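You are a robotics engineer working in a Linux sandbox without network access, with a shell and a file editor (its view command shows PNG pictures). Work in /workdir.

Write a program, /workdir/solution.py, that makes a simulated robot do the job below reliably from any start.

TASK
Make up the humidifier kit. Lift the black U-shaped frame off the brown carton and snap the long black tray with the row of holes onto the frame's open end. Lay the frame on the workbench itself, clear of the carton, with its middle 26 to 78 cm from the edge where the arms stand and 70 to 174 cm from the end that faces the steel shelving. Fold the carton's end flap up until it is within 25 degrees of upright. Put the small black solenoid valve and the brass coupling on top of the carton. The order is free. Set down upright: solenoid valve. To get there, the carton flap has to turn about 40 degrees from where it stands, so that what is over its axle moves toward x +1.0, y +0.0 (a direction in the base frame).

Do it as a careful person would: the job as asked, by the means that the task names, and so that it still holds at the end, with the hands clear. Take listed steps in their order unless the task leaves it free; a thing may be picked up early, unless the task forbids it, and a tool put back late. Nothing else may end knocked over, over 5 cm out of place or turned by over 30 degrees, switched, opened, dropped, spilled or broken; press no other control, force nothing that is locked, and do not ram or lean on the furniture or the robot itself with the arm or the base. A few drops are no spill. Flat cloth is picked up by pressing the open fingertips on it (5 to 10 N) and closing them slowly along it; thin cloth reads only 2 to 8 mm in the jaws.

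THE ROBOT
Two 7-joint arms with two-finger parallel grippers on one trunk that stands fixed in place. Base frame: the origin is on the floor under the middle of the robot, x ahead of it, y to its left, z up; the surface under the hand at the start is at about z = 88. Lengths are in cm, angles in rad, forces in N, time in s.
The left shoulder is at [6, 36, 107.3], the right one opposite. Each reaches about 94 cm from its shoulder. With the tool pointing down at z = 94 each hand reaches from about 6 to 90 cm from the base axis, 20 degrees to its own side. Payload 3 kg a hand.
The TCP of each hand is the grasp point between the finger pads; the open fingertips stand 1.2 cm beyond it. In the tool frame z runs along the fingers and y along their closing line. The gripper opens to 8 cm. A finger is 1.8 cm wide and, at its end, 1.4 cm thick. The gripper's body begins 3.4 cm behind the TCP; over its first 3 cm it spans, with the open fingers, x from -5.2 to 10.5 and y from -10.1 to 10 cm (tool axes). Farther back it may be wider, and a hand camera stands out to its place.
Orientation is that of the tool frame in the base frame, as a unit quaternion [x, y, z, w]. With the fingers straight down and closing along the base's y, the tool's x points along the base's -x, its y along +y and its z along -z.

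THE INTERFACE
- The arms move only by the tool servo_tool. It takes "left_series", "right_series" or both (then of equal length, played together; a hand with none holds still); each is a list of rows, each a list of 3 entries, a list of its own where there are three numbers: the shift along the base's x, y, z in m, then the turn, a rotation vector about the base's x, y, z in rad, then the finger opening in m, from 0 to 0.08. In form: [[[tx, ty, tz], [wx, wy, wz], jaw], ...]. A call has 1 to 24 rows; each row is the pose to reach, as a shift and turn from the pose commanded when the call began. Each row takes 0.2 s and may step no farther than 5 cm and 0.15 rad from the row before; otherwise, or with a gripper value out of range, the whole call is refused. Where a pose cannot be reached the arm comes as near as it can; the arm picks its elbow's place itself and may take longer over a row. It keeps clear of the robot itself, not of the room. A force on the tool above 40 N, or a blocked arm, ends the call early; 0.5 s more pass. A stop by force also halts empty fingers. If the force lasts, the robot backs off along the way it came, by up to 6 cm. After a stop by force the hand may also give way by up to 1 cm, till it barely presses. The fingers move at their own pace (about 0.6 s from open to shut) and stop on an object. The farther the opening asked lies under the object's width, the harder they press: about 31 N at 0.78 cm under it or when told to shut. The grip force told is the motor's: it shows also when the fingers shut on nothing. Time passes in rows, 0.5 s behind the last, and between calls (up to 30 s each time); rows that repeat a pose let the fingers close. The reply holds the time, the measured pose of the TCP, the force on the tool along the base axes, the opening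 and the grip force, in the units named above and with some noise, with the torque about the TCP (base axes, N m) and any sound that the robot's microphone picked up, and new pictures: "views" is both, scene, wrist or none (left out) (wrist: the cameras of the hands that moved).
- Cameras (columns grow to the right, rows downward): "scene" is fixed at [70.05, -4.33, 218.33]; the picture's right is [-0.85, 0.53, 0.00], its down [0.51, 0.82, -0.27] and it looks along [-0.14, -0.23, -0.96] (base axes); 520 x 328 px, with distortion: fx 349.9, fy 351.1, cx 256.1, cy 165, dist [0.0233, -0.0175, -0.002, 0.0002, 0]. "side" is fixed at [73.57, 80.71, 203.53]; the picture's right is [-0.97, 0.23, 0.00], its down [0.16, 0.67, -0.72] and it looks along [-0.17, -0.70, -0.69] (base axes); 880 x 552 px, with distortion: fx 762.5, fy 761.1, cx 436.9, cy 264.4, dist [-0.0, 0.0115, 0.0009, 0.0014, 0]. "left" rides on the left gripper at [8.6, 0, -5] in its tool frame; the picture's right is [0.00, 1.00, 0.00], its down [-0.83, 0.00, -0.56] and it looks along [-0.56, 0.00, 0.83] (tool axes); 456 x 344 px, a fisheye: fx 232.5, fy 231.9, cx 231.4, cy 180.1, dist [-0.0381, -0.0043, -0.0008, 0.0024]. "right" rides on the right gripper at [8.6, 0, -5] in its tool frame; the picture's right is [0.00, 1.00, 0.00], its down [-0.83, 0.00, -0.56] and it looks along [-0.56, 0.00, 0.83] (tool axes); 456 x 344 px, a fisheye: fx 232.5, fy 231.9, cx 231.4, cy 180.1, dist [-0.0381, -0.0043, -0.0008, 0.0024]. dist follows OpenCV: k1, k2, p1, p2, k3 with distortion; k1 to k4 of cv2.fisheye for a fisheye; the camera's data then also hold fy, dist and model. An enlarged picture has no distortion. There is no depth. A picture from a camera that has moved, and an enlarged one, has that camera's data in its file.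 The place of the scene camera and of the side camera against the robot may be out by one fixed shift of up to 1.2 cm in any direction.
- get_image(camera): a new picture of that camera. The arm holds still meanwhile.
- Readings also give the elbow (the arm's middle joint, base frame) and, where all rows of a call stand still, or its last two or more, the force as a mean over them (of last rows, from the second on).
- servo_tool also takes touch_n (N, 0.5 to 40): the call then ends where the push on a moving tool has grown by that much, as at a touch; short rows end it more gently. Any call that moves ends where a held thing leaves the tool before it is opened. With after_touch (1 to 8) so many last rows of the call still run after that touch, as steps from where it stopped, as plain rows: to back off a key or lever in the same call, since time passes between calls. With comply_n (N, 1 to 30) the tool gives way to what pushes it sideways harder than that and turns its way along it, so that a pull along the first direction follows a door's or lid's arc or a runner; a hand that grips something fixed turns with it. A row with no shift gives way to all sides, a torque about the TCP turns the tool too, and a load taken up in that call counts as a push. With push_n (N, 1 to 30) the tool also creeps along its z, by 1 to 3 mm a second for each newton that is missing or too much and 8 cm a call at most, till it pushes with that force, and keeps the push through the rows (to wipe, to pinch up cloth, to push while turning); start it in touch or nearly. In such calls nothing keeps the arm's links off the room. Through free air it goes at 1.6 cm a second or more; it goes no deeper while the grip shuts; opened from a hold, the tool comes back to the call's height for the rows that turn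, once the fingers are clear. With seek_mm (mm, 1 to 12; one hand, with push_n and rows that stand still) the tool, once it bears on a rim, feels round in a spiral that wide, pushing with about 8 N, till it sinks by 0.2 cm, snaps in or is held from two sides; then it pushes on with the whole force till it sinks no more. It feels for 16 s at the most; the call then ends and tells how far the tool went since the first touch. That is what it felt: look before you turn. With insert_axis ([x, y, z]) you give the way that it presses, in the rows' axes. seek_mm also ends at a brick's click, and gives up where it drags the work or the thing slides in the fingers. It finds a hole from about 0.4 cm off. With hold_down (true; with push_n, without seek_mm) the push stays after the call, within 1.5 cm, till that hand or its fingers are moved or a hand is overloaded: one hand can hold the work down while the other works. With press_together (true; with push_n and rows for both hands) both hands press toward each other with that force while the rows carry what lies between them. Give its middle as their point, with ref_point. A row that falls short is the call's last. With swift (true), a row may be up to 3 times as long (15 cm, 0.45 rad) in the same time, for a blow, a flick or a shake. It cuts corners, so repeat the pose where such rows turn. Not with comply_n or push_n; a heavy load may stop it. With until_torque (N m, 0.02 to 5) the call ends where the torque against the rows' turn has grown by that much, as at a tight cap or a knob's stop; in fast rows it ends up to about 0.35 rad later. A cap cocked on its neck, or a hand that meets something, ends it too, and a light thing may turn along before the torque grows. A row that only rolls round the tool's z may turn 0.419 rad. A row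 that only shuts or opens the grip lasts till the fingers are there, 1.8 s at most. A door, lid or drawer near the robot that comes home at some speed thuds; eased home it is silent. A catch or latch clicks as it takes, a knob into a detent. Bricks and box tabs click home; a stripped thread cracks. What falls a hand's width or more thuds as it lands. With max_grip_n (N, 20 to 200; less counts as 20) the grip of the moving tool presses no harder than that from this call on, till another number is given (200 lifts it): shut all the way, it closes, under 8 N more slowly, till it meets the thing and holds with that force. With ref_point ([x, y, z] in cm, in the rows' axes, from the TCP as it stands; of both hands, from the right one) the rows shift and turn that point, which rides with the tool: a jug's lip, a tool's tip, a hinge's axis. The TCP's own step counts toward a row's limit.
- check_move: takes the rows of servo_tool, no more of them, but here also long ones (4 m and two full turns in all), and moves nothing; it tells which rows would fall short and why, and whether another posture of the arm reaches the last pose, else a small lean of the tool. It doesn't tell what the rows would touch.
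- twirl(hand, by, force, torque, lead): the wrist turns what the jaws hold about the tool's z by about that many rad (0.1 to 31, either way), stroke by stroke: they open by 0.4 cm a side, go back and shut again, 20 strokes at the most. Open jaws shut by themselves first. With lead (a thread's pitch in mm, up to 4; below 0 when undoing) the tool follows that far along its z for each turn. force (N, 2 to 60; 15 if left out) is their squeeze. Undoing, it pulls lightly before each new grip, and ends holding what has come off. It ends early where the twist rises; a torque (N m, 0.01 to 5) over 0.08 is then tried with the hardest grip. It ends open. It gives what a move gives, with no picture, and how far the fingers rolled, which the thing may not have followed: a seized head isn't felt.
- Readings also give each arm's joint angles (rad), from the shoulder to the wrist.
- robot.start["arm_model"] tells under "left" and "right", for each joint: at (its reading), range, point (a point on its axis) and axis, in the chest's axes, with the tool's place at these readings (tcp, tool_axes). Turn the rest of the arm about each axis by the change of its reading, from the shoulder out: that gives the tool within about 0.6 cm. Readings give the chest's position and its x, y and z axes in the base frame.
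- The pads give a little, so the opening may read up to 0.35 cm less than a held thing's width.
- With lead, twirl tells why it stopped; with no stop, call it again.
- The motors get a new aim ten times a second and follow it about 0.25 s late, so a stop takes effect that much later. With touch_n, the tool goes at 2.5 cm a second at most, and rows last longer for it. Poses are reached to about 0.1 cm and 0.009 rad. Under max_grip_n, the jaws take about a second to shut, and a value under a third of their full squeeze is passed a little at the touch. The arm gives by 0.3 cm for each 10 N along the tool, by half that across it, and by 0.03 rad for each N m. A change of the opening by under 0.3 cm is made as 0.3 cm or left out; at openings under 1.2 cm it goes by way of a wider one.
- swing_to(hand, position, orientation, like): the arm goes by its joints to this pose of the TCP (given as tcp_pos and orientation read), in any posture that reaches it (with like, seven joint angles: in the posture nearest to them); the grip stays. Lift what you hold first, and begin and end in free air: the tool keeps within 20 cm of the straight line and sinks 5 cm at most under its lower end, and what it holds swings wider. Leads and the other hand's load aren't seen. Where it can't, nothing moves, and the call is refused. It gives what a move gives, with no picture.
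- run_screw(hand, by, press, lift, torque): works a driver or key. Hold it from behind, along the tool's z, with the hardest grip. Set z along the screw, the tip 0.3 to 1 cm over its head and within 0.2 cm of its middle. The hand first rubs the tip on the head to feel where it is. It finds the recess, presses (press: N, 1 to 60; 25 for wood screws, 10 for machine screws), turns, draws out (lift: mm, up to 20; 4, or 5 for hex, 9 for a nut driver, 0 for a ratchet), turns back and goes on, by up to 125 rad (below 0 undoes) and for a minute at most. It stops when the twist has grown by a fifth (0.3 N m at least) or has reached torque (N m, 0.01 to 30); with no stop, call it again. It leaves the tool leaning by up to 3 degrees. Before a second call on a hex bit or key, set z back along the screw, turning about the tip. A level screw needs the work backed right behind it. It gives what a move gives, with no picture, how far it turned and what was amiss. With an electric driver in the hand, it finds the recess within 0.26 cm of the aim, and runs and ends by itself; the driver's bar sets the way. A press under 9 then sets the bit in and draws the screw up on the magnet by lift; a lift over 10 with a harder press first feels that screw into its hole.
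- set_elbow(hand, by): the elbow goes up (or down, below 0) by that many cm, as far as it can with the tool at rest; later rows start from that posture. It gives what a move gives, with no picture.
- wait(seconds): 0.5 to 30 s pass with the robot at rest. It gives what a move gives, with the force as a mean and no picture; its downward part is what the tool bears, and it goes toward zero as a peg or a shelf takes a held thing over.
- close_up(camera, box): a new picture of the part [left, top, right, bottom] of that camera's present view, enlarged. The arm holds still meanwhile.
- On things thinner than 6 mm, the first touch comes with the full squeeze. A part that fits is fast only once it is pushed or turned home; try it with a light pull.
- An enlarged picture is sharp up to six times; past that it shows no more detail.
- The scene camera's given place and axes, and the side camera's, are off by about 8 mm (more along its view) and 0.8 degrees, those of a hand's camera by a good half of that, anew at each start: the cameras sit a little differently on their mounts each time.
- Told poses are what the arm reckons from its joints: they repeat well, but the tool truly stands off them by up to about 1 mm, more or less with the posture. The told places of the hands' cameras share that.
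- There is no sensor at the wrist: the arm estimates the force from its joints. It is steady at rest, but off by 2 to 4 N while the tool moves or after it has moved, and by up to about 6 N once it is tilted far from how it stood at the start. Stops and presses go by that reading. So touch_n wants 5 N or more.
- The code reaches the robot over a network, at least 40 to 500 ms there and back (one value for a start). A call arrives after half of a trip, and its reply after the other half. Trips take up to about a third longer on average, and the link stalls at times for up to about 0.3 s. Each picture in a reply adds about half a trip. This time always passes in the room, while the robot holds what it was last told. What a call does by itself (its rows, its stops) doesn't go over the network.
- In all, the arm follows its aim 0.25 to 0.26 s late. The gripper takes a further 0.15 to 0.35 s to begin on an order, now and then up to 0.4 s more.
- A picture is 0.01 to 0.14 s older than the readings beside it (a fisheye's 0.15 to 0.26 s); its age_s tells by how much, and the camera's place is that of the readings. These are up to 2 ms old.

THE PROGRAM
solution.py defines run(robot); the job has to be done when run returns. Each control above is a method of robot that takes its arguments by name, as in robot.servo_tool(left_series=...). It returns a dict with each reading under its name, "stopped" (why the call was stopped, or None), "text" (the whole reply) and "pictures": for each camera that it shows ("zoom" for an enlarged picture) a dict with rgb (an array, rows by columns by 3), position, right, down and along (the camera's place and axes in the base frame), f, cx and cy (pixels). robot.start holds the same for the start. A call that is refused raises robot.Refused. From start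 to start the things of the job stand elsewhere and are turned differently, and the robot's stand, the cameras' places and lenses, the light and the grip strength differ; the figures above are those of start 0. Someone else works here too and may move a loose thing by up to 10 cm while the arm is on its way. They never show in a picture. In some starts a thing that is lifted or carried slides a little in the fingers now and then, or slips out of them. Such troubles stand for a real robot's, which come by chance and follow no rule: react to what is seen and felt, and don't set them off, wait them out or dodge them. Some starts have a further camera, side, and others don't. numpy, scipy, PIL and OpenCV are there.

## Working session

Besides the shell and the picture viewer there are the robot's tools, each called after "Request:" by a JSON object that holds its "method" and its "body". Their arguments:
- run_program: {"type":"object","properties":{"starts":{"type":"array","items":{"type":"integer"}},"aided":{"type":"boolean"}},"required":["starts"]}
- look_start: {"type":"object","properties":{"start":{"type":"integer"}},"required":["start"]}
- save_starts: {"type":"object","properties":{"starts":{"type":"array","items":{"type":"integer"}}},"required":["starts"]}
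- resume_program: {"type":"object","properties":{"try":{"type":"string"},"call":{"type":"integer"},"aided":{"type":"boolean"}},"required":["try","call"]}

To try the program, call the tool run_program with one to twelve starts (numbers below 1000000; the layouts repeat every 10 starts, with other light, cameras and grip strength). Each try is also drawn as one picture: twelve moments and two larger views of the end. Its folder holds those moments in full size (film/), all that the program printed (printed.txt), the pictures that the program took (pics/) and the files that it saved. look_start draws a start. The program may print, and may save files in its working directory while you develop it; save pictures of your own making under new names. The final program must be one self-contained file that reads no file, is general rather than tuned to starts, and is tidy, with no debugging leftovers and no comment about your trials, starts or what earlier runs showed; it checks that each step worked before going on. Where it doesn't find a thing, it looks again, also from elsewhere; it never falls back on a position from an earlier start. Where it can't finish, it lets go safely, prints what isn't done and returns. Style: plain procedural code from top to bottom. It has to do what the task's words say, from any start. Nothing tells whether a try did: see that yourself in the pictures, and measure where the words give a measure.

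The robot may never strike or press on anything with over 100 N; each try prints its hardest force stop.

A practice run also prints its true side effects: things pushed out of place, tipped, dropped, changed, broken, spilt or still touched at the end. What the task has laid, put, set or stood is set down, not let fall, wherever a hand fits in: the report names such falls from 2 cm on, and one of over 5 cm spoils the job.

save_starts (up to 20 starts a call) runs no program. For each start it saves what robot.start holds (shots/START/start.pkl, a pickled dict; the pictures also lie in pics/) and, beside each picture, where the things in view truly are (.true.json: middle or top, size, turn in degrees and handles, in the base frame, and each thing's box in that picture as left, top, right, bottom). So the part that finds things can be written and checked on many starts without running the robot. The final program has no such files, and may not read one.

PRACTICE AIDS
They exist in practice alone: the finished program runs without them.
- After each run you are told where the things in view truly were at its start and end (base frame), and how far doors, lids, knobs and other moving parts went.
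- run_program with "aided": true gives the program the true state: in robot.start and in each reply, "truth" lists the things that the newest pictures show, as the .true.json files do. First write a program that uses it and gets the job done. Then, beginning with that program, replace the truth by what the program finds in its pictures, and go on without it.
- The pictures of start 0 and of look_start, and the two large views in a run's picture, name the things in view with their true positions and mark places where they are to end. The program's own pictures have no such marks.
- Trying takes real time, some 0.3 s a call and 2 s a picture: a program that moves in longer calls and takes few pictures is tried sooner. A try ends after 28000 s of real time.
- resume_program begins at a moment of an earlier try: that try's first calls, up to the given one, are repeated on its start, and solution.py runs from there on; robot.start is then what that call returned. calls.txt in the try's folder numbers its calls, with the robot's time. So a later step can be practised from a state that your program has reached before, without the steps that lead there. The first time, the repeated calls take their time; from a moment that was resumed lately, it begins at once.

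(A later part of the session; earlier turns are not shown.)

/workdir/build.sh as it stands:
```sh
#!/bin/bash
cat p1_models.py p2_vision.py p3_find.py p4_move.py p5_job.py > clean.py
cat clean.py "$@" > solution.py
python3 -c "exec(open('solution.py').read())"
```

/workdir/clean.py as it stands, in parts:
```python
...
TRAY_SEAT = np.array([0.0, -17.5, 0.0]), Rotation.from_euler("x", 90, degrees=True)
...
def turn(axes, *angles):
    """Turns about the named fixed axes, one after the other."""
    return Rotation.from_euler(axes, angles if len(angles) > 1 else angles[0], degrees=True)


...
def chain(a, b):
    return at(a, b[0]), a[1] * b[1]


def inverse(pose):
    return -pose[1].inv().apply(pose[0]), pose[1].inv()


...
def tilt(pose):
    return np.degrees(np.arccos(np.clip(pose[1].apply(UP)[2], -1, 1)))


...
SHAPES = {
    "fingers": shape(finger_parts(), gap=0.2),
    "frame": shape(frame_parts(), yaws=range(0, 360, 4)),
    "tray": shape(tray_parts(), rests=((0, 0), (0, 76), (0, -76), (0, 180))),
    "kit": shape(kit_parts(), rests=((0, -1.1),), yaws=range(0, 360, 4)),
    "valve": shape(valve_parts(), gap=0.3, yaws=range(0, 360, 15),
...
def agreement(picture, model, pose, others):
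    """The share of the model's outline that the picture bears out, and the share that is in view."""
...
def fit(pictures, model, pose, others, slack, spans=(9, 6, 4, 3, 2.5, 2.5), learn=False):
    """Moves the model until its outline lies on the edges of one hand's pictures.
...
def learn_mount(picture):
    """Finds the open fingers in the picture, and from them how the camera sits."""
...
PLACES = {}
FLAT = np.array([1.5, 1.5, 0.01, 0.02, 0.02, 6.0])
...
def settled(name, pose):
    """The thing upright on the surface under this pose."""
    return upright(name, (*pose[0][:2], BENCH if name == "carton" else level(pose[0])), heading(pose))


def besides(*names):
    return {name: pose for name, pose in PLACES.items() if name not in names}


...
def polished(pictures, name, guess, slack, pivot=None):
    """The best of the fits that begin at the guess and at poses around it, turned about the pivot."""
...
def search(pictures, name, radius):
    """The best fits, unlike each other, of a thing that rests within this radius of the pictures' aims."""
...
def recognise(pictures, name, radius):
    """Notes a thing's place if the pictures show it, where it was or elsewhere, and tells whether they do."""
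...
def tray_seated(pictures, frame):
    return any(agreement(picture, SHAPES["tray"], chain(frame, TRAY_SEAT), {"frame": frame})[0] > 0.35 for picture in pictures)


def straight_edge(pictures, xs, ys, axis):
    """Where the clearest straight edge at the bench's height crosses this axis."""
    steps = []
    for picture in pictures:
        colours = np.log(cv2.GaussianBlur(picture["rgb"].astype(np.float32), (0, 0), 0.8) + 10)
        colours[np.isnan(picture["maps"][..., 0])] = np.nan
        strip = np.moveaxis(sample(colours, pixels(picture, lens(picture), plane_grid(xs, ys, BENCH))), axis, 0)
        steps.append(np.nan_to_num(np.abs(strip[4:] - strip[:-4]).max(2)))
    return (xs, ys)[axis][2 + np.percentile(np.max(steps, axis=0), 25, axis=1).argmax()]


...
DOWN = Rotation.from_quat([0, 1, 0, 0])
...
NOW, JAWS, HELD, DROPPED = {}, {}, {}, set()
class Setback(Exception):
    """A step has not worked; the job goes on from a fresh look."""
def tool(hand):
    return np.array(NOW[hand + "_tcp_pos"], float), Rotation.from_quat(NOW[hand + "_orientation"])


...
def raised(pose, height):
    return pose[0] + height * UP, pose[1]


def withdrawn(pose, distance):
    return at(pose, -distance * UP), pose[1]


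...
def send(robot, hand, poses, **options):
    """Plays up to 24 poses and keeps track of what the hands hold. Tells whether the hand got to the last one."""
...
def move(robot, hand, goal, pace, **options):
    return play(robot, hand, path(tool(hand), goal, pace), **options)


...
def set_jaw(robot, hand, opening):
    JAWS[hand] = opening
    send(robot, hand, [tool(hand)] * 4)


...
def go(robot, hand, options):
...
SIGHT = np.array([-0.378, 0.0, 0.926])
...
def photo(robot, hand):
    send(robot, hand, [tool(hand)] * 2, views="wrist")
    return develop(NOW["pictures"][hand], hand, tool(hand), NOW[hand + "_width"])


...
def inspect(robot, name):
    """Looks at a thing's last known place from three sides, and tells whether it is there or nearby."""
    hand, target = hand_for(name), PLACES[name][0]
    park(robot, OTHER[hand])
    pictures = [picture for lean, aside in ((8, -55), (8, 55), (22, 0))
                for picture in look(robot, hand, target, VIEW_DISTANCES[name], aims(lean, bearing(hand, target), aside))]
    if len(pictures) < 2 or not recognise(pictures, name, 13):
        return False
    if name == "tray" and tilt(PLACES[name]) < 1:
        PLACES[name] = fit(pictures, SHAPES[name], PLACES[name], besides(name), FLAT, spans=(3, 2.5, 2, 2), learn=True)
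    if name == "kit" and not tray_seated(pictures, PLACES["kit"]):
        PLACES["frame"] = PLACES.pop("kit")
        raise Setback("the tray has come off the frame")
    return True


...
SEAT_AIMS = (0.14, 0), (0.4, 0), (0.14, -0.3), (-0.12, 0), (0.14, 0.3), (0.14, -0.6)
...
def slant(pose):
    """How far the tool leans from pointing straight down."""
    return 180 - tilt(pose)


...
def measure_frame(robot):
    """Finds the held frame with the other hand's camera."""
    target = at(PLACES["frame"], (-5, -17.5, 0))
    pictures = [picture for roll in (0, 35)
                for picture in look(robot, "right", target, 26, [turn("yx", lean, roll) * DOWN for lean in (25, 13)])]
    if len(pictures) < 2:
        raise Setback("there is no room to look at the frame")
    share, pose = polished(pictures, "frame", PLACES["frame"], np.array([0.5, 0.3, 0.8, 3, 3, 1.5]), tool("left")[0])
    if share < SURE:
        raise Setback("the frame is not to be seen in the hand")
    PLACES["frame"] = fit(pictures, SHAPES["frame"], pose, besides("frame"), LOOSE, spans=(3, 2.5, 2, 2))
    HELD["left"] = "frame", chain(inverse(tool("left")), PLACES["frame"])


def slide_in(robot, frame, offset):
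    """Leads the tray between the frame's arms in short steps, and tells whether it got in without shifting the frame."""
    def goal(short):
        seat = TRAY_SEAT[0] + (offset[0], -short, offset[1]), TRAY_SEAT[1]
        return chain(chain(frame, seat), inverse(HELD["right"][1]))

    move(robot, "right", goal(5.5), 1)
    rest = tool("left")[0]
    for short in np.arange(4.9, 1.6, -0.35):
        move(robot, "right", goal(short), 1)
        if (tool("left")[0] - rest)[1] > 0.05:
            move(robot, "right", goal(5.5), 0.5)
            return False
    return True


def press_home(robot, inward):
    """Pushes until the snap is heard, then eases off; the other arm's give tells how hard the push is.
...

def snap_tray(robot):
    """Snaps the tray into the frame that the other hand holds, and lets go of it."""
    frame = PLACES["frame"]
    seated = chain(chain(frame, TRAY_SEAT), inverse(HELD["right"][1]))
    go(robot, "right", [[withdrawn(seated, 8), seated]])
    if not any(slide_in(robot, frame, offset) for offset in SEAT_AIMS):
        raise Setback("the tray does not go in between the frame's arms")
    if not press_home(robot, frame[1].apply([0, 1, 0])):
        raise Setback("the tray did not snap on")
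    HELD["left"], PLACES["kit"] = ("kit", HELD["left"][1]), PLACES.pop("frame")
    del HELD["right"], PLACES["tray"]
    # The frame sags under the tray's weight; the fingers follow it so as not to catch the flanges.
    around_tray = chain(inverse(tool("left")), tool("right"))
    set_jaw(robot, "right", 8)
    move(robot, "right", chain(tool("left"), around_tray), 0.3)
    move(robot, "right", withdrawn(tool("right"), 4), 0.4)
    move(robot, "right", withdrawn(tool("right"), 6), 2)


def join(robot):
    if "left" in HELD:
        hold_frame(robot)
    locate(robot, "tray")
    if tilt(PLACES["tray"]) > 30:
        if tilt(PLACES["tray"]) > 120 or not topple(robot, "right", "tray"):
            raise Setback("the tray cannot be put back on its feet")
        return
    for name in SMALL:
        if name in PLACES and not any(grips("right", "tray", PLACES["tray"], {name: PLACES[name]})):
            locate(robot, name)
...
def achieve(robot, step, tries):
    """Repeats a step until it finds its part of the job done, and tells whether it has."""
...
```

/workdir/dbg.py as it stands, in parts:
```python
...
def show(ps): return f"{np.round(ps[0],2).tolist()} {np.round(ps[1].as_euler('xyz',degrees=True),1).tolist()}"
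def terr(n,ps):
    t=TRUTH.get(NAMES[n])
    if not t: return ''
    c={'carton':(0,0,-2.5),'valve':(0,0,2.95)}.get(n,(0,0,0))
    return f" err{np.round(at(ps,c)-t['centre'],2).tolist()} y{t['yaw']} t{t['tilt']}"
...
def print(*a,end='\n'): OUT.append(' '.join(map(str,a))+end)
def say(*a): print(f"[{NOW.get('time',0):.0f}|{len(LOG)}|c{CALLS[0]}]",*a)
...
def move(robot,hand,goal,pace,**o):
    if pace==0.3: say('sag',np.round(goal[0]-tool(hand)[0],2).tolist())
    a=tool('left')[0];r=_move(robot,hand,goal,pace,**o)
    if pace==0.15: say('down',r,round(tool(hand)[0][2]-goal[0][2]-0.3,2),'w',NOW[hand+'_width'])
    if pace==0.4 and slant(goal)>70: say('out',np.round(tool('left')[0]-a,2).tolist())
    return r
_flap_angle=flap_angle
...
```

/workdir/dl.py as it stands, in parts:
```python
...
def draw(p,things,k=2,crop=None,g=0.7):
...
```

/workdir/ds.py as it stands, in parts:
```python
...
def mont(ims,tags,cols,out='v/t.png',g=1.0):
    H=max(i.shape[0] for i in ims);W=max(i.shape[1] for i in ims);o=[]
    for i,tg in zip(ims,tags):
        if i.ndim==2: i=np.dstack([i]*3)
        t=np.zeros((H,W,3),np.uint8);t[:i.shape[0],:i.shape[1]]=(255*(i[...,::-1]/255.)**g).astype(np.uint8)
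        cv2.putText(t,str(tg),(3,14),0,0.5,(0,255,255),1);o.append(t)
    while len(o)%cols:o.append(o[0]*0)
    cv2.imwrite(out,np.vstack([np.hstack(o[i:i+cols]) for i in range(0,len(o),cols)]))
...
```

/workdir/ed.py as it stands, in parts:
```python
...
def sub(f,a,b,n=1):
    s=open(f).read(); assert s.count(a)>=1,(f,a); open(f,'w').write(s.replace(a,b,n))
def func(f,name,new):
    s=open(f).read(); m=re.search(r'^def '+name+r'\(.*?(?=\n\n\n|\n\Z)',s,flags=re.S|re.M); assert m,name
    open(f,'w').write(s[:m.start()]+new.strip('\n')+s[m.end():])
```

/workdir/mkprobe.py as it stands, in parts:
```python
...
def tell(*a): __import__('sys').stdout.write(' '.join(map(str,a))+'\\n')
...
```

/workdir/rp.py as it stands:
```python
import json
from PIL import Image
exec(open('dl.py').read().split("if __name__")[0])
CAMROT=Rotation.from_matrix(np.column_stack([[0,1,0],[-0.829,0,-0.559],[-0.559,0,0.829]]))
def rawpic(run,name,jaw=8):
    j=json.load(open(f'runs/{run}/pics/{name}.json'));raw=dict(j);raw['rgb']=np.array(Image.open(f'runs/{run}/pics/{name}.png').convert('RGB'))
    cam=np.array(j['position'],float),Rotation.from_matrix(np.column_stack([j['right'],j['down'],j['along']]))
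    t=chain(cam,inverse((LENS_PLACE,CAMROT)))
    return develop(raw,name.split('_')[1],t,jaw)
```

View /workdir/runs/061_start81/film.png

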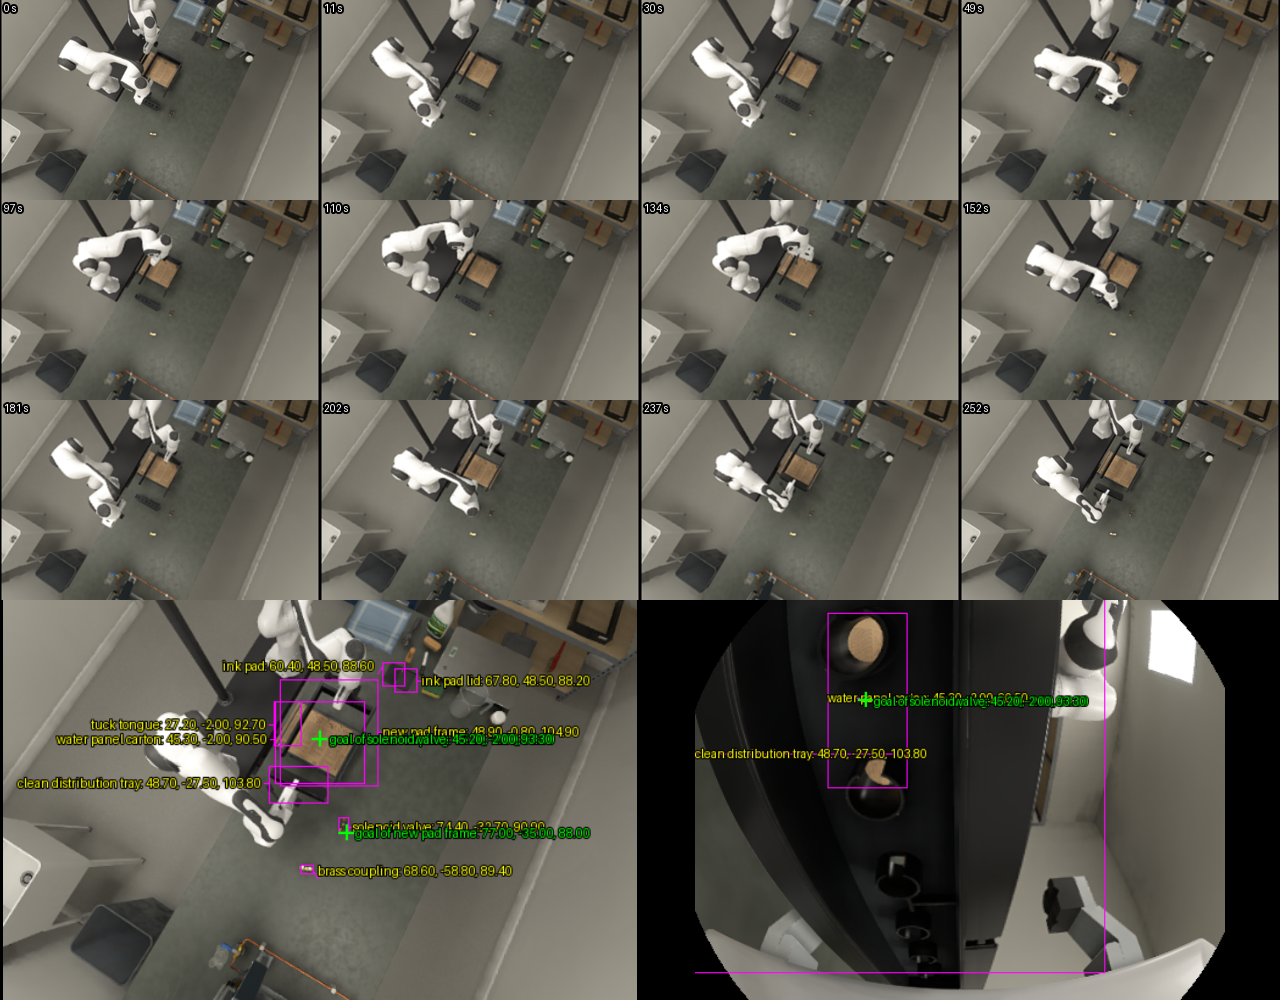

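```bash
cd /workdir; cat > t42.py <<'EOF'
exec(open('rp.py').read())
for n in ('008_left','010_right'): learn_mount(rawpic('060_start81',n))
ims=[];tags=[]
for run,n in [('061_start81','186_left'),('061_start81','206_left'),('061_start81','213_left'),('062_start81','213_left')]:
    p=rawpic(run,n,3)
    g=(np.array([48.4,-0.9,105.5]),turn('z',0))
    s,ps=polished([p],'frame',g,np.array([0.5,0.1,0.5,2,2,1]),p['tool'][0])
    print(run,n,show(p['tool']),round(s,2),show(ps),show(chain(inverse(ps),p['tool'])))
    ims.append(draw(p,{'frame':ps},k=2,g=0.5));tags.append(run[:3]+n)
mont(ims,tags,2)
EOF
python3 t42.py
```

```text
061_start81 186_left ([48.08, 16.31, 107.79], [-179.56, 0.41, -179.83]) 0.23 ([48.42, -0.88, 105.4], [0.5, -0.65, 0.18]) ([-0.26, 17.2, 2.25], [-179.05, -0.24, 179.98])
061_start81 206_left ([48.05, 16.34, 107.78], [-179.61, 0.35, -179.89]) 0.22 ([48.37, -0.84, 105.4], [0.47, -0.57, 0.11]) ([-0.26, 17.21, 2.24], [-179.15, -0.22, 180.0])
061_start81 213_left ([48.07, 16.36, 107.82], [-179.62, 0.3, -179.83]) 0.24 ([49.19, -0.76, 104.77], [2.53, 0.08, -0.17]) ([-1.18, 17.23, 2.29], [-177.08, 0.36, -179.64])
062_start81 213_left ([48.07, 16.34, 107.73], [-179.75, 0.66, -179.85]) 0.22 ([48.38, -0.85, 105.33], [0.47, -0.78, 0.18]) ([-0.22, 17.21, 2.26], [-179.29, -0.12, 179.97])
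```

View /workdir/v/t.png

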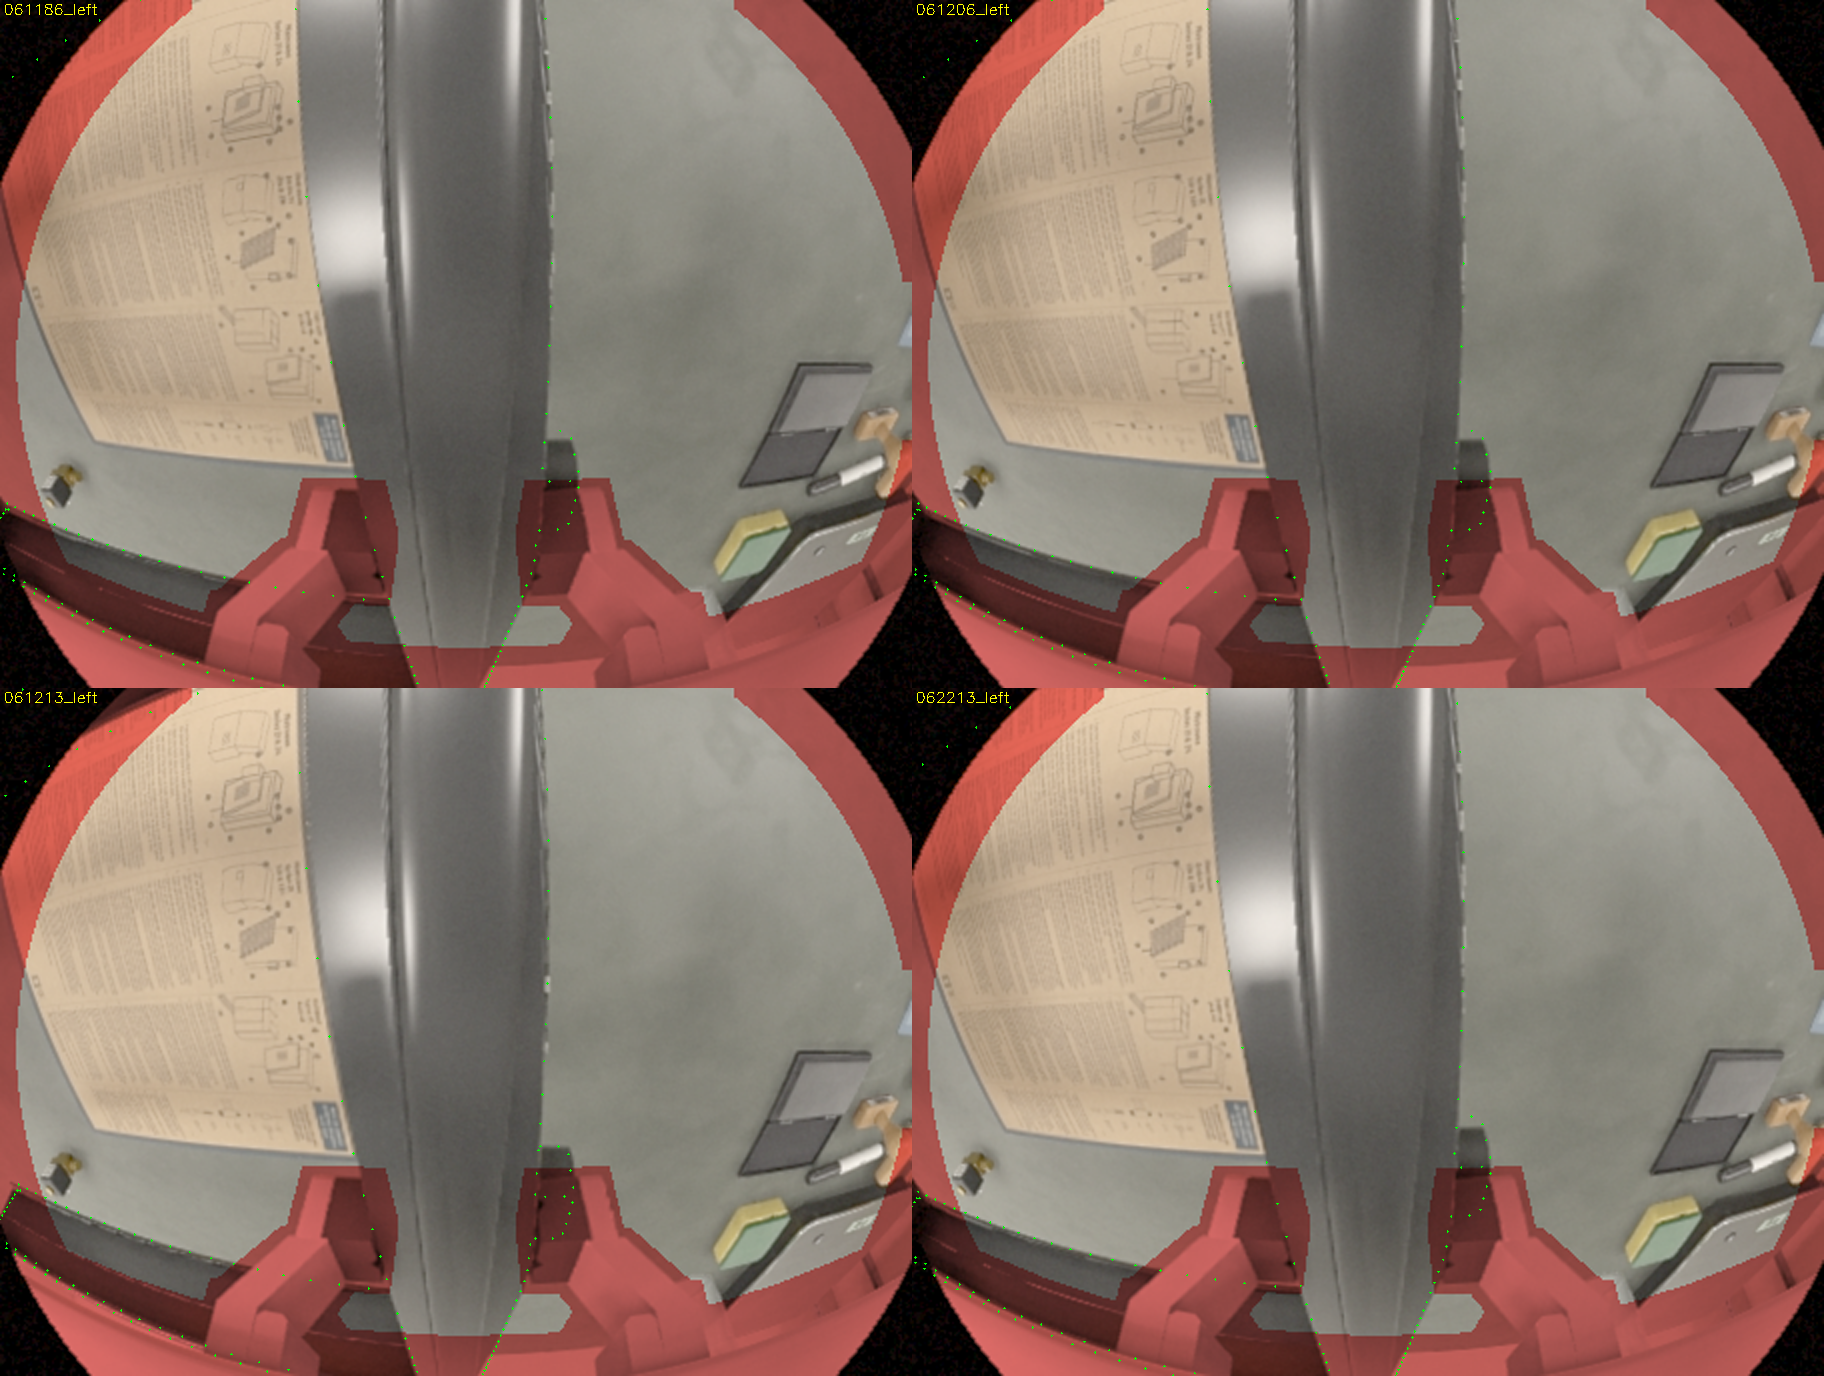

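```bash
cd /workdir; ls runs/060_start81/pics | grep png | sed 's/.png//' | sort -n | sed -n 26,62p | tr '\n' ' '; head -c 1500 runs/060_start81/printed.txt
```

```text
125_left 130_left 135_left 142_left 153_right 157_right 164_right 223_left 229_left 237_left 245_left 249_left 256_left 260_left 265_left 269_left 273_left 280_right 286_right 292_right 296_right 305_left 311_left 318_left 325_left 331_left 338_left 346_left 350_left 356_left 360_left 365_left 369_left 373_left 379_left 383_left 387_left Setback: the kit is not to be seen.
Setback: the left hand has no free way.
Setback: the left hand has no free way.
Setback: the kit is not to be seen.
Setback: the kit is not to be seen.
Setback: the left hand has no free way.
Setback: the kit is not to be seen.
Setback: the kit is not to be seen.
Setback: the kit is not to be seen.
Setback: the kit is not to be seen.
Setback: the valve slipped out of the hand.
Setback: the coupling slipped out of the hand.
Setback: the left hand has no free way.
Setback: the left hand has no free way.
Setback: the left hand has no free way.
Setback: the left hand has no free way.
Setback: the left hand has no free way.
Setback: the left hand has no free way.
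Setback: the left hand has no free way.
Setback: the left hand has no free way.
Setback: the left hand has no free way.
Setback: the left hand has no free way.
Setback: the left hand has no free way.
Setback: the left hand has no free way.
Not done: the frame is not laid with the tray on it.
```

```bash
cd /workdir; cat > t43.py <<'EOF'
exec(open('rp.py').read())
for n in ('008_left','010_right'): learn_mount(rawpic('060_start81',n))
PLACES['carton']=(np.array([45.3,-2,93.0]),turn('z',0))
P=[rawpic('060_start81',f'{n}_left') for n in (223,229,237)]
ims=[]
for p in P:
    c=p['told'];d=p['tool'][1].apply(SIGHT);p['aim']=c[0]+d*(91-c[0][2])/d[2];print(p['aim'])
for name in ('kit','frame'):
    PLACES.pop('kit',None);PLACES.pop('frame',None)
    g=settled(name,(np.array([P[2]['aim'][0],P[2]['aim'][1],91]),turn('z',0)))
    print(name,[(round(s,2),show(ps)) for s,ps in search(P,name,13)])
    s,ps=max(search(P,name,13),key=itemgetter(0));print([agreement(p,SHAPES['tray'],chain(ps,TRAY_SEAT),{'frame':ps}) for p in P])
    ims+=[draw(p,{name:ps},k=1) for p in P]
mont(ims,range(6),3)
EOF
python3 t43.py
```

```text
[79.38809236 -0.19327372 91.        ]
[7.96451927e+01 8.50935446e-02 9.10000000e+01]
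[79.3012472  -0.20988767 91.        ]
kit [(np.float64(0.34), ([79.9, -2.96, 91.15], [-1.1, -0.0, -179.9])), (np.float64(0.32), ([79.9, -2.8, 91.14], [-1.1, 0.01, -0.16])), (np.float64(0.26), ([70.37, 3.15, 91.15], [-1.1, -0.0, 89.83])), (np.float64(0.35), ([76.15, 3.18, 91.15], [-1.1, -0.0, -89.17])), (np.float64(0.21), ([70.47, 4.8, 91.15], [-1.1, -0.0, 88.4])), (np.float64(0.3), ([75.6, 6.01, 91.15], [-1.1, -0.0, -90.47]))]
[(np.float64(0.0), np.float64(0.6960784313657247)), (np.float64(0.03945778445764021), np.float64(0.08791208791112184)), (np.float64(0.0), np.float64(0.3278688524563289))]
frame [(np.float64(0.42), ([75.64, 3.29, 90.8], [-0.0, 0.0, -89.82])), (np.float64(0.2), ([74.08, 3.27, 90.8], [0.0, 0.0, 90.02])), (np.float64(0.43), ([75.65, 3.29, 90.8], [-0.0, 0.0, -89.81])), (np.float64(0.2), ([74.05, 3.27, 90.8], [-0.0, 0.0, 90.03])), (np.float64(0.82), ([79.99, -0.04, 90.79], [0.0, 0.02, -0.12])), (np.float64(0.5), ([79.98, -1.76, 90.79], [0.0, -0.01, 179.86]))]
[(np.float64(0.014667560208228327), np.float64(0.9999999999934212)), (np.float64(0.002128118780297293), np.float64(0.9999999999928059)), (np.float64(0.009406667049616983), np.float64(0.999999999993007))]
```

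View /workdir/v/t.png

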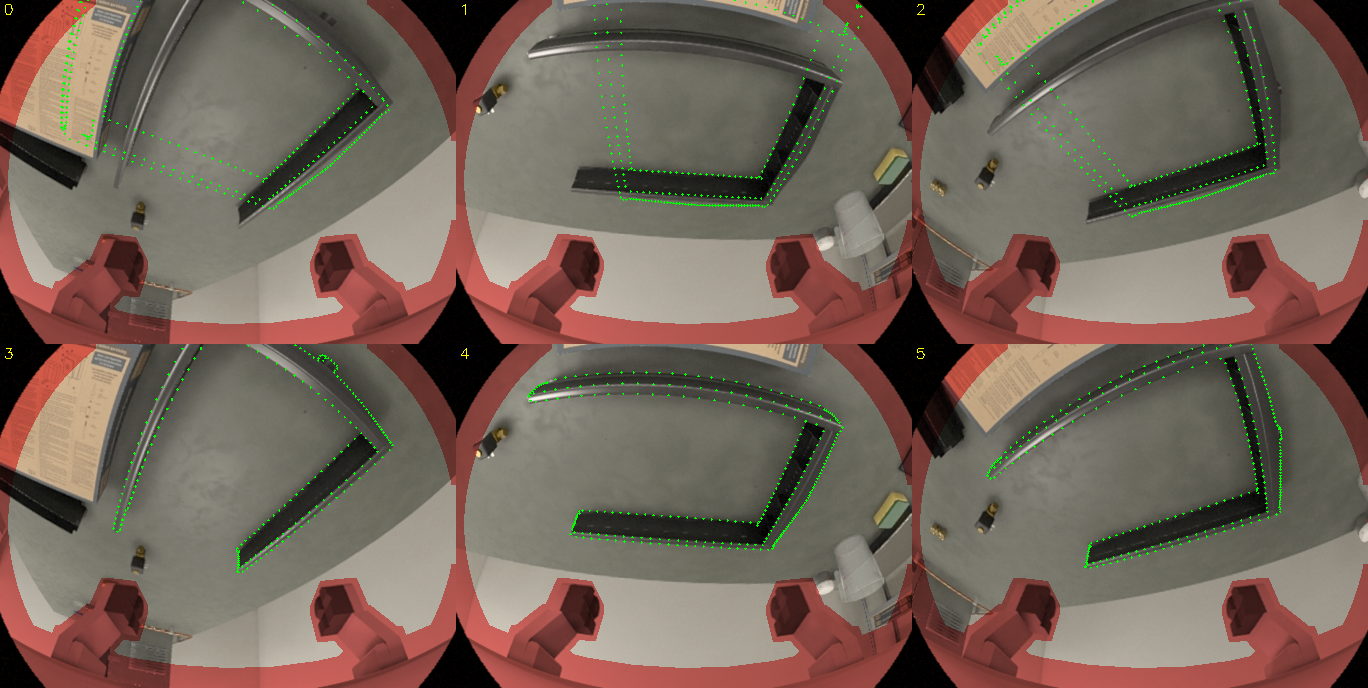

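```bash
cd /workdir; cat ed.py; cp p5_job.py p5_v60.py; cp p4_move.py p4_v60.py; cp p3_find.py p3_v60.py
cat > ch1.py <<'EOF'
from ed import *
func('p5_job.py','slide_in','''def creep(robot, poses):
    """Leads the right hand through close poses, and tells whether it got through; where the frame shifts, it goes back."""
    move(robot, "right", poses[0], 0.5)
    rest = tool("left")[0]
    for pose in poses[1:]:
        move(robot, "right", pose, 1)
        if abs(tool("left")[0] - rest)[1] > 0.05:
            move(robot, "right", poses[0], 0.5)
            return False
    return True


def slide_in(robot, frame, offset):
    """Leads the tray between the frame's arms, and tells whether it got in."""
    seats = [(TRAY_SEAT[0] + (offset[0], -short, offset[1]), TRAY_SEAT[1]) for short in (5.5, *np.arange(4.9, 1.6, -0.35))]
    return creep(robot, [chain(chain(frame, seat), inverse(HELD["right"][1])) for seat in seats])
''')
func('p5_job.py','snap_tray','''def snap_tray(robot):
    """Snaps the tray into the frame that the other hand holds."""
    frame = PLACES["frame"]
    seated = chain(chain(frame, TRAY_SEAT), inverse(HELD["right"][1]))
    go(robot, "right", [[withdrawn(seated, 8), seated]])
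    if not any(slide_in(robot, frame, offset) for offset in SEAT_AIMS):
        raise Setback("the tray does not go in between the frame's arms")
    if not press_home(robot, frame[1].apply([0, 1, 0])):
        raise Setback("the tray did not snap on")


def release_tray(robot):
    """Draws the open fingers out past the tray's flanges, lower or higher if they catch, and makes sure they are empty."""
    as_frame, as_tray = HELD["left"], HELD.pop("right")
    HELD["left"], PLACES["kit"] = ("kit", as_frame[1]), PLACES.pop("frame")
    del PLACES["tray"]
    around_tray = chain(inverse(tool("left")), tool("right"))
    set_jaw(robot, "right", 8)
    for rise in (0, -0.5, 0.5, -1, -1.5):
        start = raised(chain(tool("left"), around_tray), rise)
        if creep(robot, [withdrawn(start, way) for way in (0, *np.arange(0.75, 3.4, 0.15))]):
            break
    move(robot, "right", withdrawn(start, 10), 0.7)
    set_jaw(robot, "right", 0)
    if NOW["right_width"] > 1.5:
        HELD.update(left=as_frame, right=as_tray)
        PLACES.update(frame=PLACES.pop("kit"), tray=chain(tool("right"), as_tray[1]))
        raise Setback("the tray has come away with the hand")
''')
sub('p5_job.py','''    snap_tray(robot)

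''','''    snap_tray(robot)
    release_tray(robot)

''')
sub('p4_move.py','''    if len(pictures) < 2 or not recognise(pictures, name, 13):
        return False
    if name == "tray" and tilt(PLACES[name]) < 1:
        PLACES[name] = fit(pictures, SHAPES[name], PLACES[name], besides(name), FLAT, spans=(3, 2.5, 2, 2), learn=True)
    if name == "kit" and not tray_seated(pictures, PLACES["kit"]):
        PLACES["frame"] = PLACES.pop("kit")
        raise Setback("the tray has come off the frame")
    return True
''','''    if len(pictures) < 2:
        return False
    found = recognise(pictures, name, 13) and (name != "kit" or tray_seated(pictures, PLACES["kit"]))
    if name == "kit" and not found and frame_is_bare(pictures):
        raise Setback("the tray has come off the frame")
    if name == "tray" and found and tilt(PLACES[name]) < 1:
        PLACES[name] = fit(pictures, SHAPES[name], PLACES[name], besides(name), FLAT, spans=(3, 2.5, 2, 2), learn=True)
    return found
''')
sub('p3_find.py','''def straight_edge(''','''def frame_is_bare(pictures):
    """Whether the frame lies without the tray where the kit was looked for; if so, it is noted in the kit's stead."""
    kit = PLACES.pop("kit")
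    if recognise(pictures, "frame", 13) and not tray_seated(pictures, PLACES["frame"]):
        return True
    PLACES["kit"] = PLACES.pop("frame", kit)
    return False


def straight_edge(''')
sub('dbg.py','''    if pace==0.3: say('sag',np.round(goal[0]-tool(hand)[0],2).tolist())
''','')
sub('dbg.py','''    if pace==0.4 and slant(goal)>70: say('out',np.round(tool('left')[0]-a,2).tolist())
''','')
open('dbg.py','a').write('''_creep=creep
def creep(robot,poses):
    a=tool('left')[0];r=_creep(robot,poses)
    if 'kit' in PLACES: say('creep out',r,np.round(tool('left')[0]-a,2).tolist(),'z',round(poses[0][0][2],2))
    return r
''')
EOF
python3 ch1.py; ./build.sh; awk 'length>128' clean.py; diff final_v60.py clean.py | head -150
```

```text
import re
def sub(f,a,b,n=1):
    s=open(f).read(); assert s.count(a)>=1,(f,a); open(f,'w').write(s.replace(a,b,n))
def func(f,name,new):
    s=open(f).read(); m=re.search(r'^def '+name+r'\(.*?(?=\n\n\n|\n\Z)',s,flags=re.S|re.M); assert m,name
    open(f,'w').write(s[:m.start()]+new.strip('\n')+s[m.end():])
518a519,527
> def frame_is_bare(pictures):
>     """Whether the frame lies without the tray where the kit was looked for; if so, it is noted in the kit's stead."""
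>     kit = PLACES.pop("kit")
>     if recognise(pictures, "frame", 13) and not tray_seated(pictures, PLACES["frame"]):
>         return True
>     PLACES["kit"] = PLACES.pop("frame", kit)
>     return False
> 
> 
773c782
<     if len(pictures) < 2 or not recognise(pictures, name, 13):
---
>     if len(pictures) < 2:
775,778c784,785
<     if name == "tray" and tilt(PLACES[name]) < 1:
<         PLACES[name] = fit(pictures, SHAPES[name], PLACES[name], besides(name), FLAT, spans=(3, 2.5, 2, 2), learn=True)
<     if name == "kit" and not tray_seated(pictures, PLACES["kit"]):
<         PLACES["frame"] = PLACES.pop("kit")
---
>     found = recognise(pictures, name, 13) and (name != "kit" or tray_seated(pictures, PLACES["kit"]))
>     if name == "kit" and not found and frame_is_bare(pictures):
780c787,789
<     return True
---
>     if name == "tray" and found and tilt(PLACES[name]) < 1:
>         PLACES[name] = fit(pictures, SHAPES[name], PLACES[name], besides(name), FLAT, spans=(3, 2.5, 2, 2), learn=True)
>     return found
1058,1064c1067,1069
< def slide_in(robot, frame, offset):
<     """Leads the tray between the frame's arms in short steps, and tells whether it got in without shifting the frame."""
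<     def goal(short):
<         seat = TRAY_SEAT[0] + (offset[0], -short, offset[1]), TRAY_SEAT[1]
<         return chain(chain(frame, seat), inverse(HELD["right"][1]))
< 
<     move(robot, "right", goal(5.5), 1)
---
> def creep(robot, poses):
>     """Leads the right hand through close poses, and tells whether it got through; where the frame shifts, it goes back."""
>     move(robot, "right", poses[0], 0.5)
1066,1069c1071,1074
<     for short in np.arange(4.9, 1.6, -0.35):
<         move(robot, "right", goal(short), 1)
<         if (tool("left")[0] - rest)[1] > 0.05:
<             move(robot, "right", goal(5.5), 0.5)
---
>     for pose in poses[1:]:
>         move(robot, "right", pose, 1)
>         if abs(tool("left")[0] - rest)[1] > 0.05:
>             move(robot, "right", poses[0], 0.5)
1073a1079,1084
> def slide_in(robot, frame, offset):
>     """Leads the tray between the frame's arms, and tells whether it got in."""
>     seats = [(TRAY_SEAT[0] + (offset[0], -short, offset[1]), TRAY_SEAT[1]) for short in (5.5, *np.arange(4.9, 1.6, -0.35))]
>     return creep(robot, [chain(chain(frame, seat), inverse(HELD["right"][1])) for seat in seats])
> 
> 
1093c1104
<     """Snaps the tray into the frame that the other hand holds, and lets go of it."""
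---
>     """Snaps the tray into the frame that the other hand holds."""
1101,1103c1112,1118
<     HELD["left"], PLACES["kit"] = ("kit", HELD["left"][1]), PLACES.pop("frame")
<     del HELD["right"], PLACES["tray"]
<     # The frame sags under the tray's weight; the fingers follow it so as not to catch the flanges.
---
> 
> 
> def release_tray(robot):
>     """Draws the open fingers out past the tray's flanges, lower or higher if they catch, and makes sure they are empty."""
>     as_frame, as_tray = HELD["left"], HELD.pop("right")
>     HELD["left"], PLACES["kit"] = ("kit", as_frame[1]), PLACES.pop("frame")
>     del PLACES["tray"]
1106,1108c1121,1130
<     move(robot, "right", chain(tool("left"), around_tray), 0.3)
<     move(robot, "right", withdrawn(tool("right"), 4), 0.4)
<     move(robot, "right", withdrawn(tool("right"), 6), 2)
---
>     for rise in (0, -0.5, 0.5, -1, -1.5):
>         start = raised(chain(tool("left"), around_tray), rise)
>         if creep(robot, [withdrawn(start, way) for way in (0, *np.arange(0.75, 3.4, 0.15))]):
>             break
>     move(robot, "right", withdrawn(start, 10), 0.7)
>     set_jaw(robot, "right", 0)
>     if NOW["right_width"] > 1.5:
>         HELD.update(left=as_frame, right=as_tray)
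>         PLACES.update(frame=PLACES.pop("kit"), tray=chain(tool("right"), as_tray[1]))
>         raise Setback("the tray has come away with the hand")
1131a1154
>     release_tray(robot)
```

```bash
cd /workdir; ./build.sh dbg.py
```

```text
(no output)
```

Request:
{"method": "run_program", "body": {"starts": [81], "aided": true}}

```text
start 81: the program ran to its end; ended at 611 s after 453 calls; force stops 0; side effects: pipe coupling tipped; picture: runs/067_start81/film.png
truly, at the start (base frame, cm): new pad frame middle [48.0, -4.8, 95.8], turned 180.0 degrees; grey workbench top [77.0, -35.0, 88.0], turned -90.0 degrees; carton flap middle [26.1, -2.0, 89.7], turned to 45.0 degrees (shut 0.0, open 170.0); brass coupling middle [68.6, -58.8, 89.4], turned -162.0 degrees; water panel carton middle [45.1, -2.0, 90.5], turned 0.0 degrees; solenoid valve middle [74.4, -32.7, 90.9], turned -81.0 degrees; tuck tongue middle [25.1, -2.0, 91.9], turned to -0.0 degrees (shut 0.0, open 95.0); clean distribution tray middle [50.0, -35.0, 90.5], turned 0.0 degrees
truly, at the end (base frame, cm): new pad frame middle [79.6, -0.1, 91.2], turned 180.0 degrees; grey workbench top [77.0, -35.0, 88.0], turned -90.0 degrees; carton flap middle [27.1, -2.0, 90.3], turned to 18.5 degrees (shut 0.0, open 170.0); brass coupling middle [40.1, -6.9, 94.3], turned -60.0 degrees; water panel carton middle [45.3, -2.0, 90.5], turned 0.0 degrees; solenoid valve middle [52.4, 2.9, 95.9], turned -150.0 degrees; ink pad middle [60.4, 48.5, 88.6], turned -90.0 degrees; rubber stamp middle [64.0, 60.0, 91.9], turned -86.0 degrees; cleaning cloth middle [40.6, 70.4, 88.3], its own corners [[26.2, 83.5, 88.3], [27.5, 56.7, 88.6], [54.7, 57.8, 88.1], [54.0, 84.4, 88.3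]], 96% lying open; ink pad lid middle [67.8, 48.5, 88.2], turned to 180.0 degrees (shut 0.0, open 180.0)
truly, parts that move: carton flap turns from 0 (shut) to 170 (open) degrees: 45 at the start, 18.5 to 45 on the way, 18.5 at the end; tuck tongue turns from 0 (shut) to 95 (open) degrees: -0 at the start, -0 to 0.1 on the way, 0.1 at the end; ink pad lid turns from 0 (shut) to 180 (open) degrees: 180 at the start, 180 to 180 on the way, 180 at the end; parcel scale tare button slides from 0 (shut) to 2 (open) mm: -0 at the start, -0 to -0 on the way, -0 at the end; spray bottle trigger turns from 0 (shut) to 20 (open) degrees: -0 at the start, -0 to -0 on the way, -0 at the end; power switch turns from 0 (shut) to 70 (open) degrees: 0 at the start, 0 to 0 on the way, 0 at the end; humidity dial turns from 0 (shut) to 270 (open) degrees: 0 at the start, 0 to 0 on the way, 0 at the end; water valve lever turns from 0 (shut) to 90 (open) degrees: 0 at the start, 0 to 0 on the way, 0 at the end
Setback: the valve slipped out of the hand.
Setback: the coupling slipped out of the hand.
The kit is made up.
```

```bash
cd /workdir; cut -c1-190 runs/067_start81/log.txt
```

```text
[32|6|c27] rec frame 34 True [0.73, 0.63, 0.52, 0.32, 0.39, 0.37, 0.73] [47.84, -4.89, 95.81] [0.0, -0.0, -0.1] err[-0.16, -0.09, 0.01] y180.0 t90 11s
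[32|6|c27] rec carton 34 True [0.93, 0.62, 0.93] [44.86, -2.05, 93.0] [-0.0, 0.0, -0.2] err[-0.24, -0.05, 0.0] y0.0 t0 2s
[64|10|c49] rec coupling 34 True [0.96, 0.69, 0.71, 0.95] [68.37, -58.86, 89.3] [0.0, -0.0, 17.7] err[-0.23, -0.06, -0.1] y-162.0 t0 3s
[64|10|c49] rec tray 34 True [0.87, 0.6, 0.6, 0.87] [49.72, -34.97, 90.5] [-0.0, 0.0, 179.8] err[-0.28, 0.03, 0.0] y0.0 t0 22s
[64|10|c49] rec valve 34 True [0.78, 0.78, 0.47, 0.79] [73.68, -32.79, 88.0] [0.0, -0.0, 100.0] err[-0.72, -0.09, 0.05] y-81.0 t0 14s
[64|10|c49] edges 24.8 84.0
[110|13|c61] rec carton 13 True 0.92 [44.79, -2.12, 93.0] [-0.0, 0.0, -0.3] err[-0.31, -0.12, -0.0] y0.0 t0 0s
[114|14|c65] flap 47.0 45.0
[141|17|c85] rec carton 13 True 0.91 [45.05, -2.08, 93.0] [-0.0, 0.0, -0.4] err[-0.25, -0.08, -0.0] y0.0 t0 0s
[145|18|c89] flap 19.0 18.5
[160|21|c101] rec tray 13 True 0.75 [49.83, -34.98, 90.5] [0.0, 0.0, 179.8] err[-0.17, 0.02, -0.0] y0.0 t0 0s
[179|24|c116] rec frame 13 True 0.87 [48.06, -4.75, 95.8] [-0.0, 0.0, -0.1] err[-0.14, 0.05, -0.0] y180.0 t90 0s
[186|25|c122] hover frame 0.42 [-0.1, -0.15, 0.0]  err[-0.24, -0.1, -0.0] y180.0 t90
[193|25|c126] took frame w 3.02 g 46.1 slant 0 lean 0
[203|27|c136] air [0.77] delta [0.25, 0.11, 0.26] [-0.0, 0.1, -0.1]  err[-0.15, 0.13, 0.12] y-180.0 t90
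[211|28|c142] hover tray 0.46 [0.09, -0.11, 0.0]  err[-0.01, -0.03, -0.0] y0.0 t0
[219|28|c146] took tray w 4.5 g 46.4 slant 0 lean 0
[233|28|c160] slide (0.14, 0) True
[249|28|c177] press 0/35.32 2/35.27 3/35.26 6/35.25 13/35.25 17/35.23 20/35.19 21/35.23 24/35.12S 8/35.12 4/35.16 2/35.16
[249|28|c177] snapped
[261|28|c190] creep out False [0.03, -0.04, -0.08] z 105.87
[276|28|c209] creep out True [0.0, 0.0, 0.0] z 104.87
[297|28|c218] down False 0.39 w 3.02
[301|28|c220] set kit [79.3, -0.0, 91.15] [-1.1, 0.0, 0.0]
[315|31|c240] rec kit 13 True 0.78 [79.45, -0.16, 91.15] [-1.1, 0.0, -0.2] err[-0.15, -0.06, -0.05] y180.0 t89 0s
[335|34|c255] rec valve 13 True [0.71, 0.71, 0.27, 0.69] [73.96, -32.66, 88.0] [0.0, 0.0, 97.4] err[-0.44, 0.04, 0.05] y-81.0 t0 6s
[347|35|c261] hover valve 0.75 [0.05, -0.02, -0.0]  err[-0.38, 0.02, 0.05] y-81.0 t0
[354|35|c265] took valve w 3.2 g 45.5 slant 0 lean 0
[356|35|c267] STOP right stopped in row 7 (right hand): the held thing left the tool; the commanded  [64.11, -32.69, 95.58]
Setback: the valve slipped out of the hand.
[375|38|c282] rec valve 13 True [0.79, 0.36, 0.25, 0.81] [70.8, -29.29, 88.0] [0.0, 0.0, 84.4] err[-0.4, 0.11, 0.05] y-97.0 t0 6s
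[390|39|c288] hover valve 0.58 [-0.04, 0.02, 0.0]  err[-0.44, 0.12, 0.05] y-97.0 t0
[397|39|c292] took valve w 3.98 g 45.8 slant 0 lean 0
[412|39|c299] down False -0.06 w 3.98
[415|39|c301] set valve [52.49, 2.88, 93.0] [0.0, 0.0, 30.0]
[430|42|c314] rec valve 13 True 0.81 [52.09, 3.2, 93.0] [-0.0, -0.0, 29.3] err[-0.31, 0.3, 0.05] y-150.0 t0 0s
[448|45|c328] rec coupling 13 True 0.88 [68.55, -58.72, 89.3] [0.0, -0.0, 18.1] err[-0.05, 0.08, -0.1] y-162.0 t0 0s
[456|46|c334] hover coupling 0.8 [-0.08, -0.02, 0.0]  err[-0.13, 0.06, -0.1] y-162.0 t0
[462|46|c338] took coupling w 5.2 g 45.7 slant 0 lean 0
[468|46|c342] STOP right stopped in row 7 (right hand): the held thing left the tool; the commanded  [39.97, -48.86, 92.76]
Setback: the coupling slipped out of the hand.
[486|49|c357] rec coupling 13 True [0.89, 0.35, 0.42, 0.92] [39.52, -53.04, 89.3] [-0.0, 0.0, 16.6] err[-0.08, 0.06, -0.0] y-164.0 t61 2s
[497|50|c363] hover coupling 0.8 [-0.04, 0.09, 0.0]  err[-0.12, 0.15, -0.0] y-164.0 t61
[504|50|c367] took coupling w 5.2 g 46.1 slant 0 lean 0
[518|50|c374] down False -0.03 w 5.2
[522|50|c376] set coupling [39.95, -7.07, 94.3] [0.0, 0.0, 120.0]
[535|53|c388] rec coupling 13 True 0.88 [40.07, -6.93, 94.3] [0.0, 0.0, 119.4] err[-0.03, -0.03, -0.0] y-60.0 t61 0s
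[549|56|c400] rec carton 13 True 0.97 [45.2, -1.96, 93.0] [-0.0, -0.0, -0.2] err[-0.1, 0.04, 0.0] y0.0 t0 0s
[553|57|c404] flap 19.0 18.5
[571|60|c425] rec kit 13 True 0.77 [79.45, -0.17, 91.15] [-1.1, 0.0, -0.2] err[-0.15, -0.07, -0.05] y180.0 t89 0s
[592|63|c439] rec valve 13 True 0.79 [52.12, 3.21, 93.0] [-0.0, -0.0, 29.1] err[-0.28, 0.31, 0.05] y-150.0 t0 0s
[606|66|c451] rec coupling 13 True 0.87 [40.06, -6.95, 94.3] [0.0, 0.0, 119.6] err[-0.04, -0.05, -0.0] y-60.0 t61 0s
The kit is made up.
[611|66|c453] real 736
```

```bash
cd /workdir; cat > e34.py <<'EOF'
def probe(robot):
    global creep
    JAWS['right']=0
    seat=inverse((np.array([0,0,0.4]),DOWN))
    HELD['right']='tray',seat
    send(robot,'right',[tool('right')])
    keep=creep
    def creep(robot,poses):
        move(robot,'right',raised(poses[0],0.9),0.3);return True
    try: release_tray(robot)
    except Setback as s: tell('SB',s,NOW['right_width'])
    creep=keep
    photo(robot,'right');tell(terr('tray',PLACES['tray']) if 'tray' in PLACES else 'no tray',list(HELD),list(PLACES))
    tell(achieve(robot,make_kit,12))
EOF
python3 mkprobe.py 067_start81 27 e34.py
```

```text
(no output)
```

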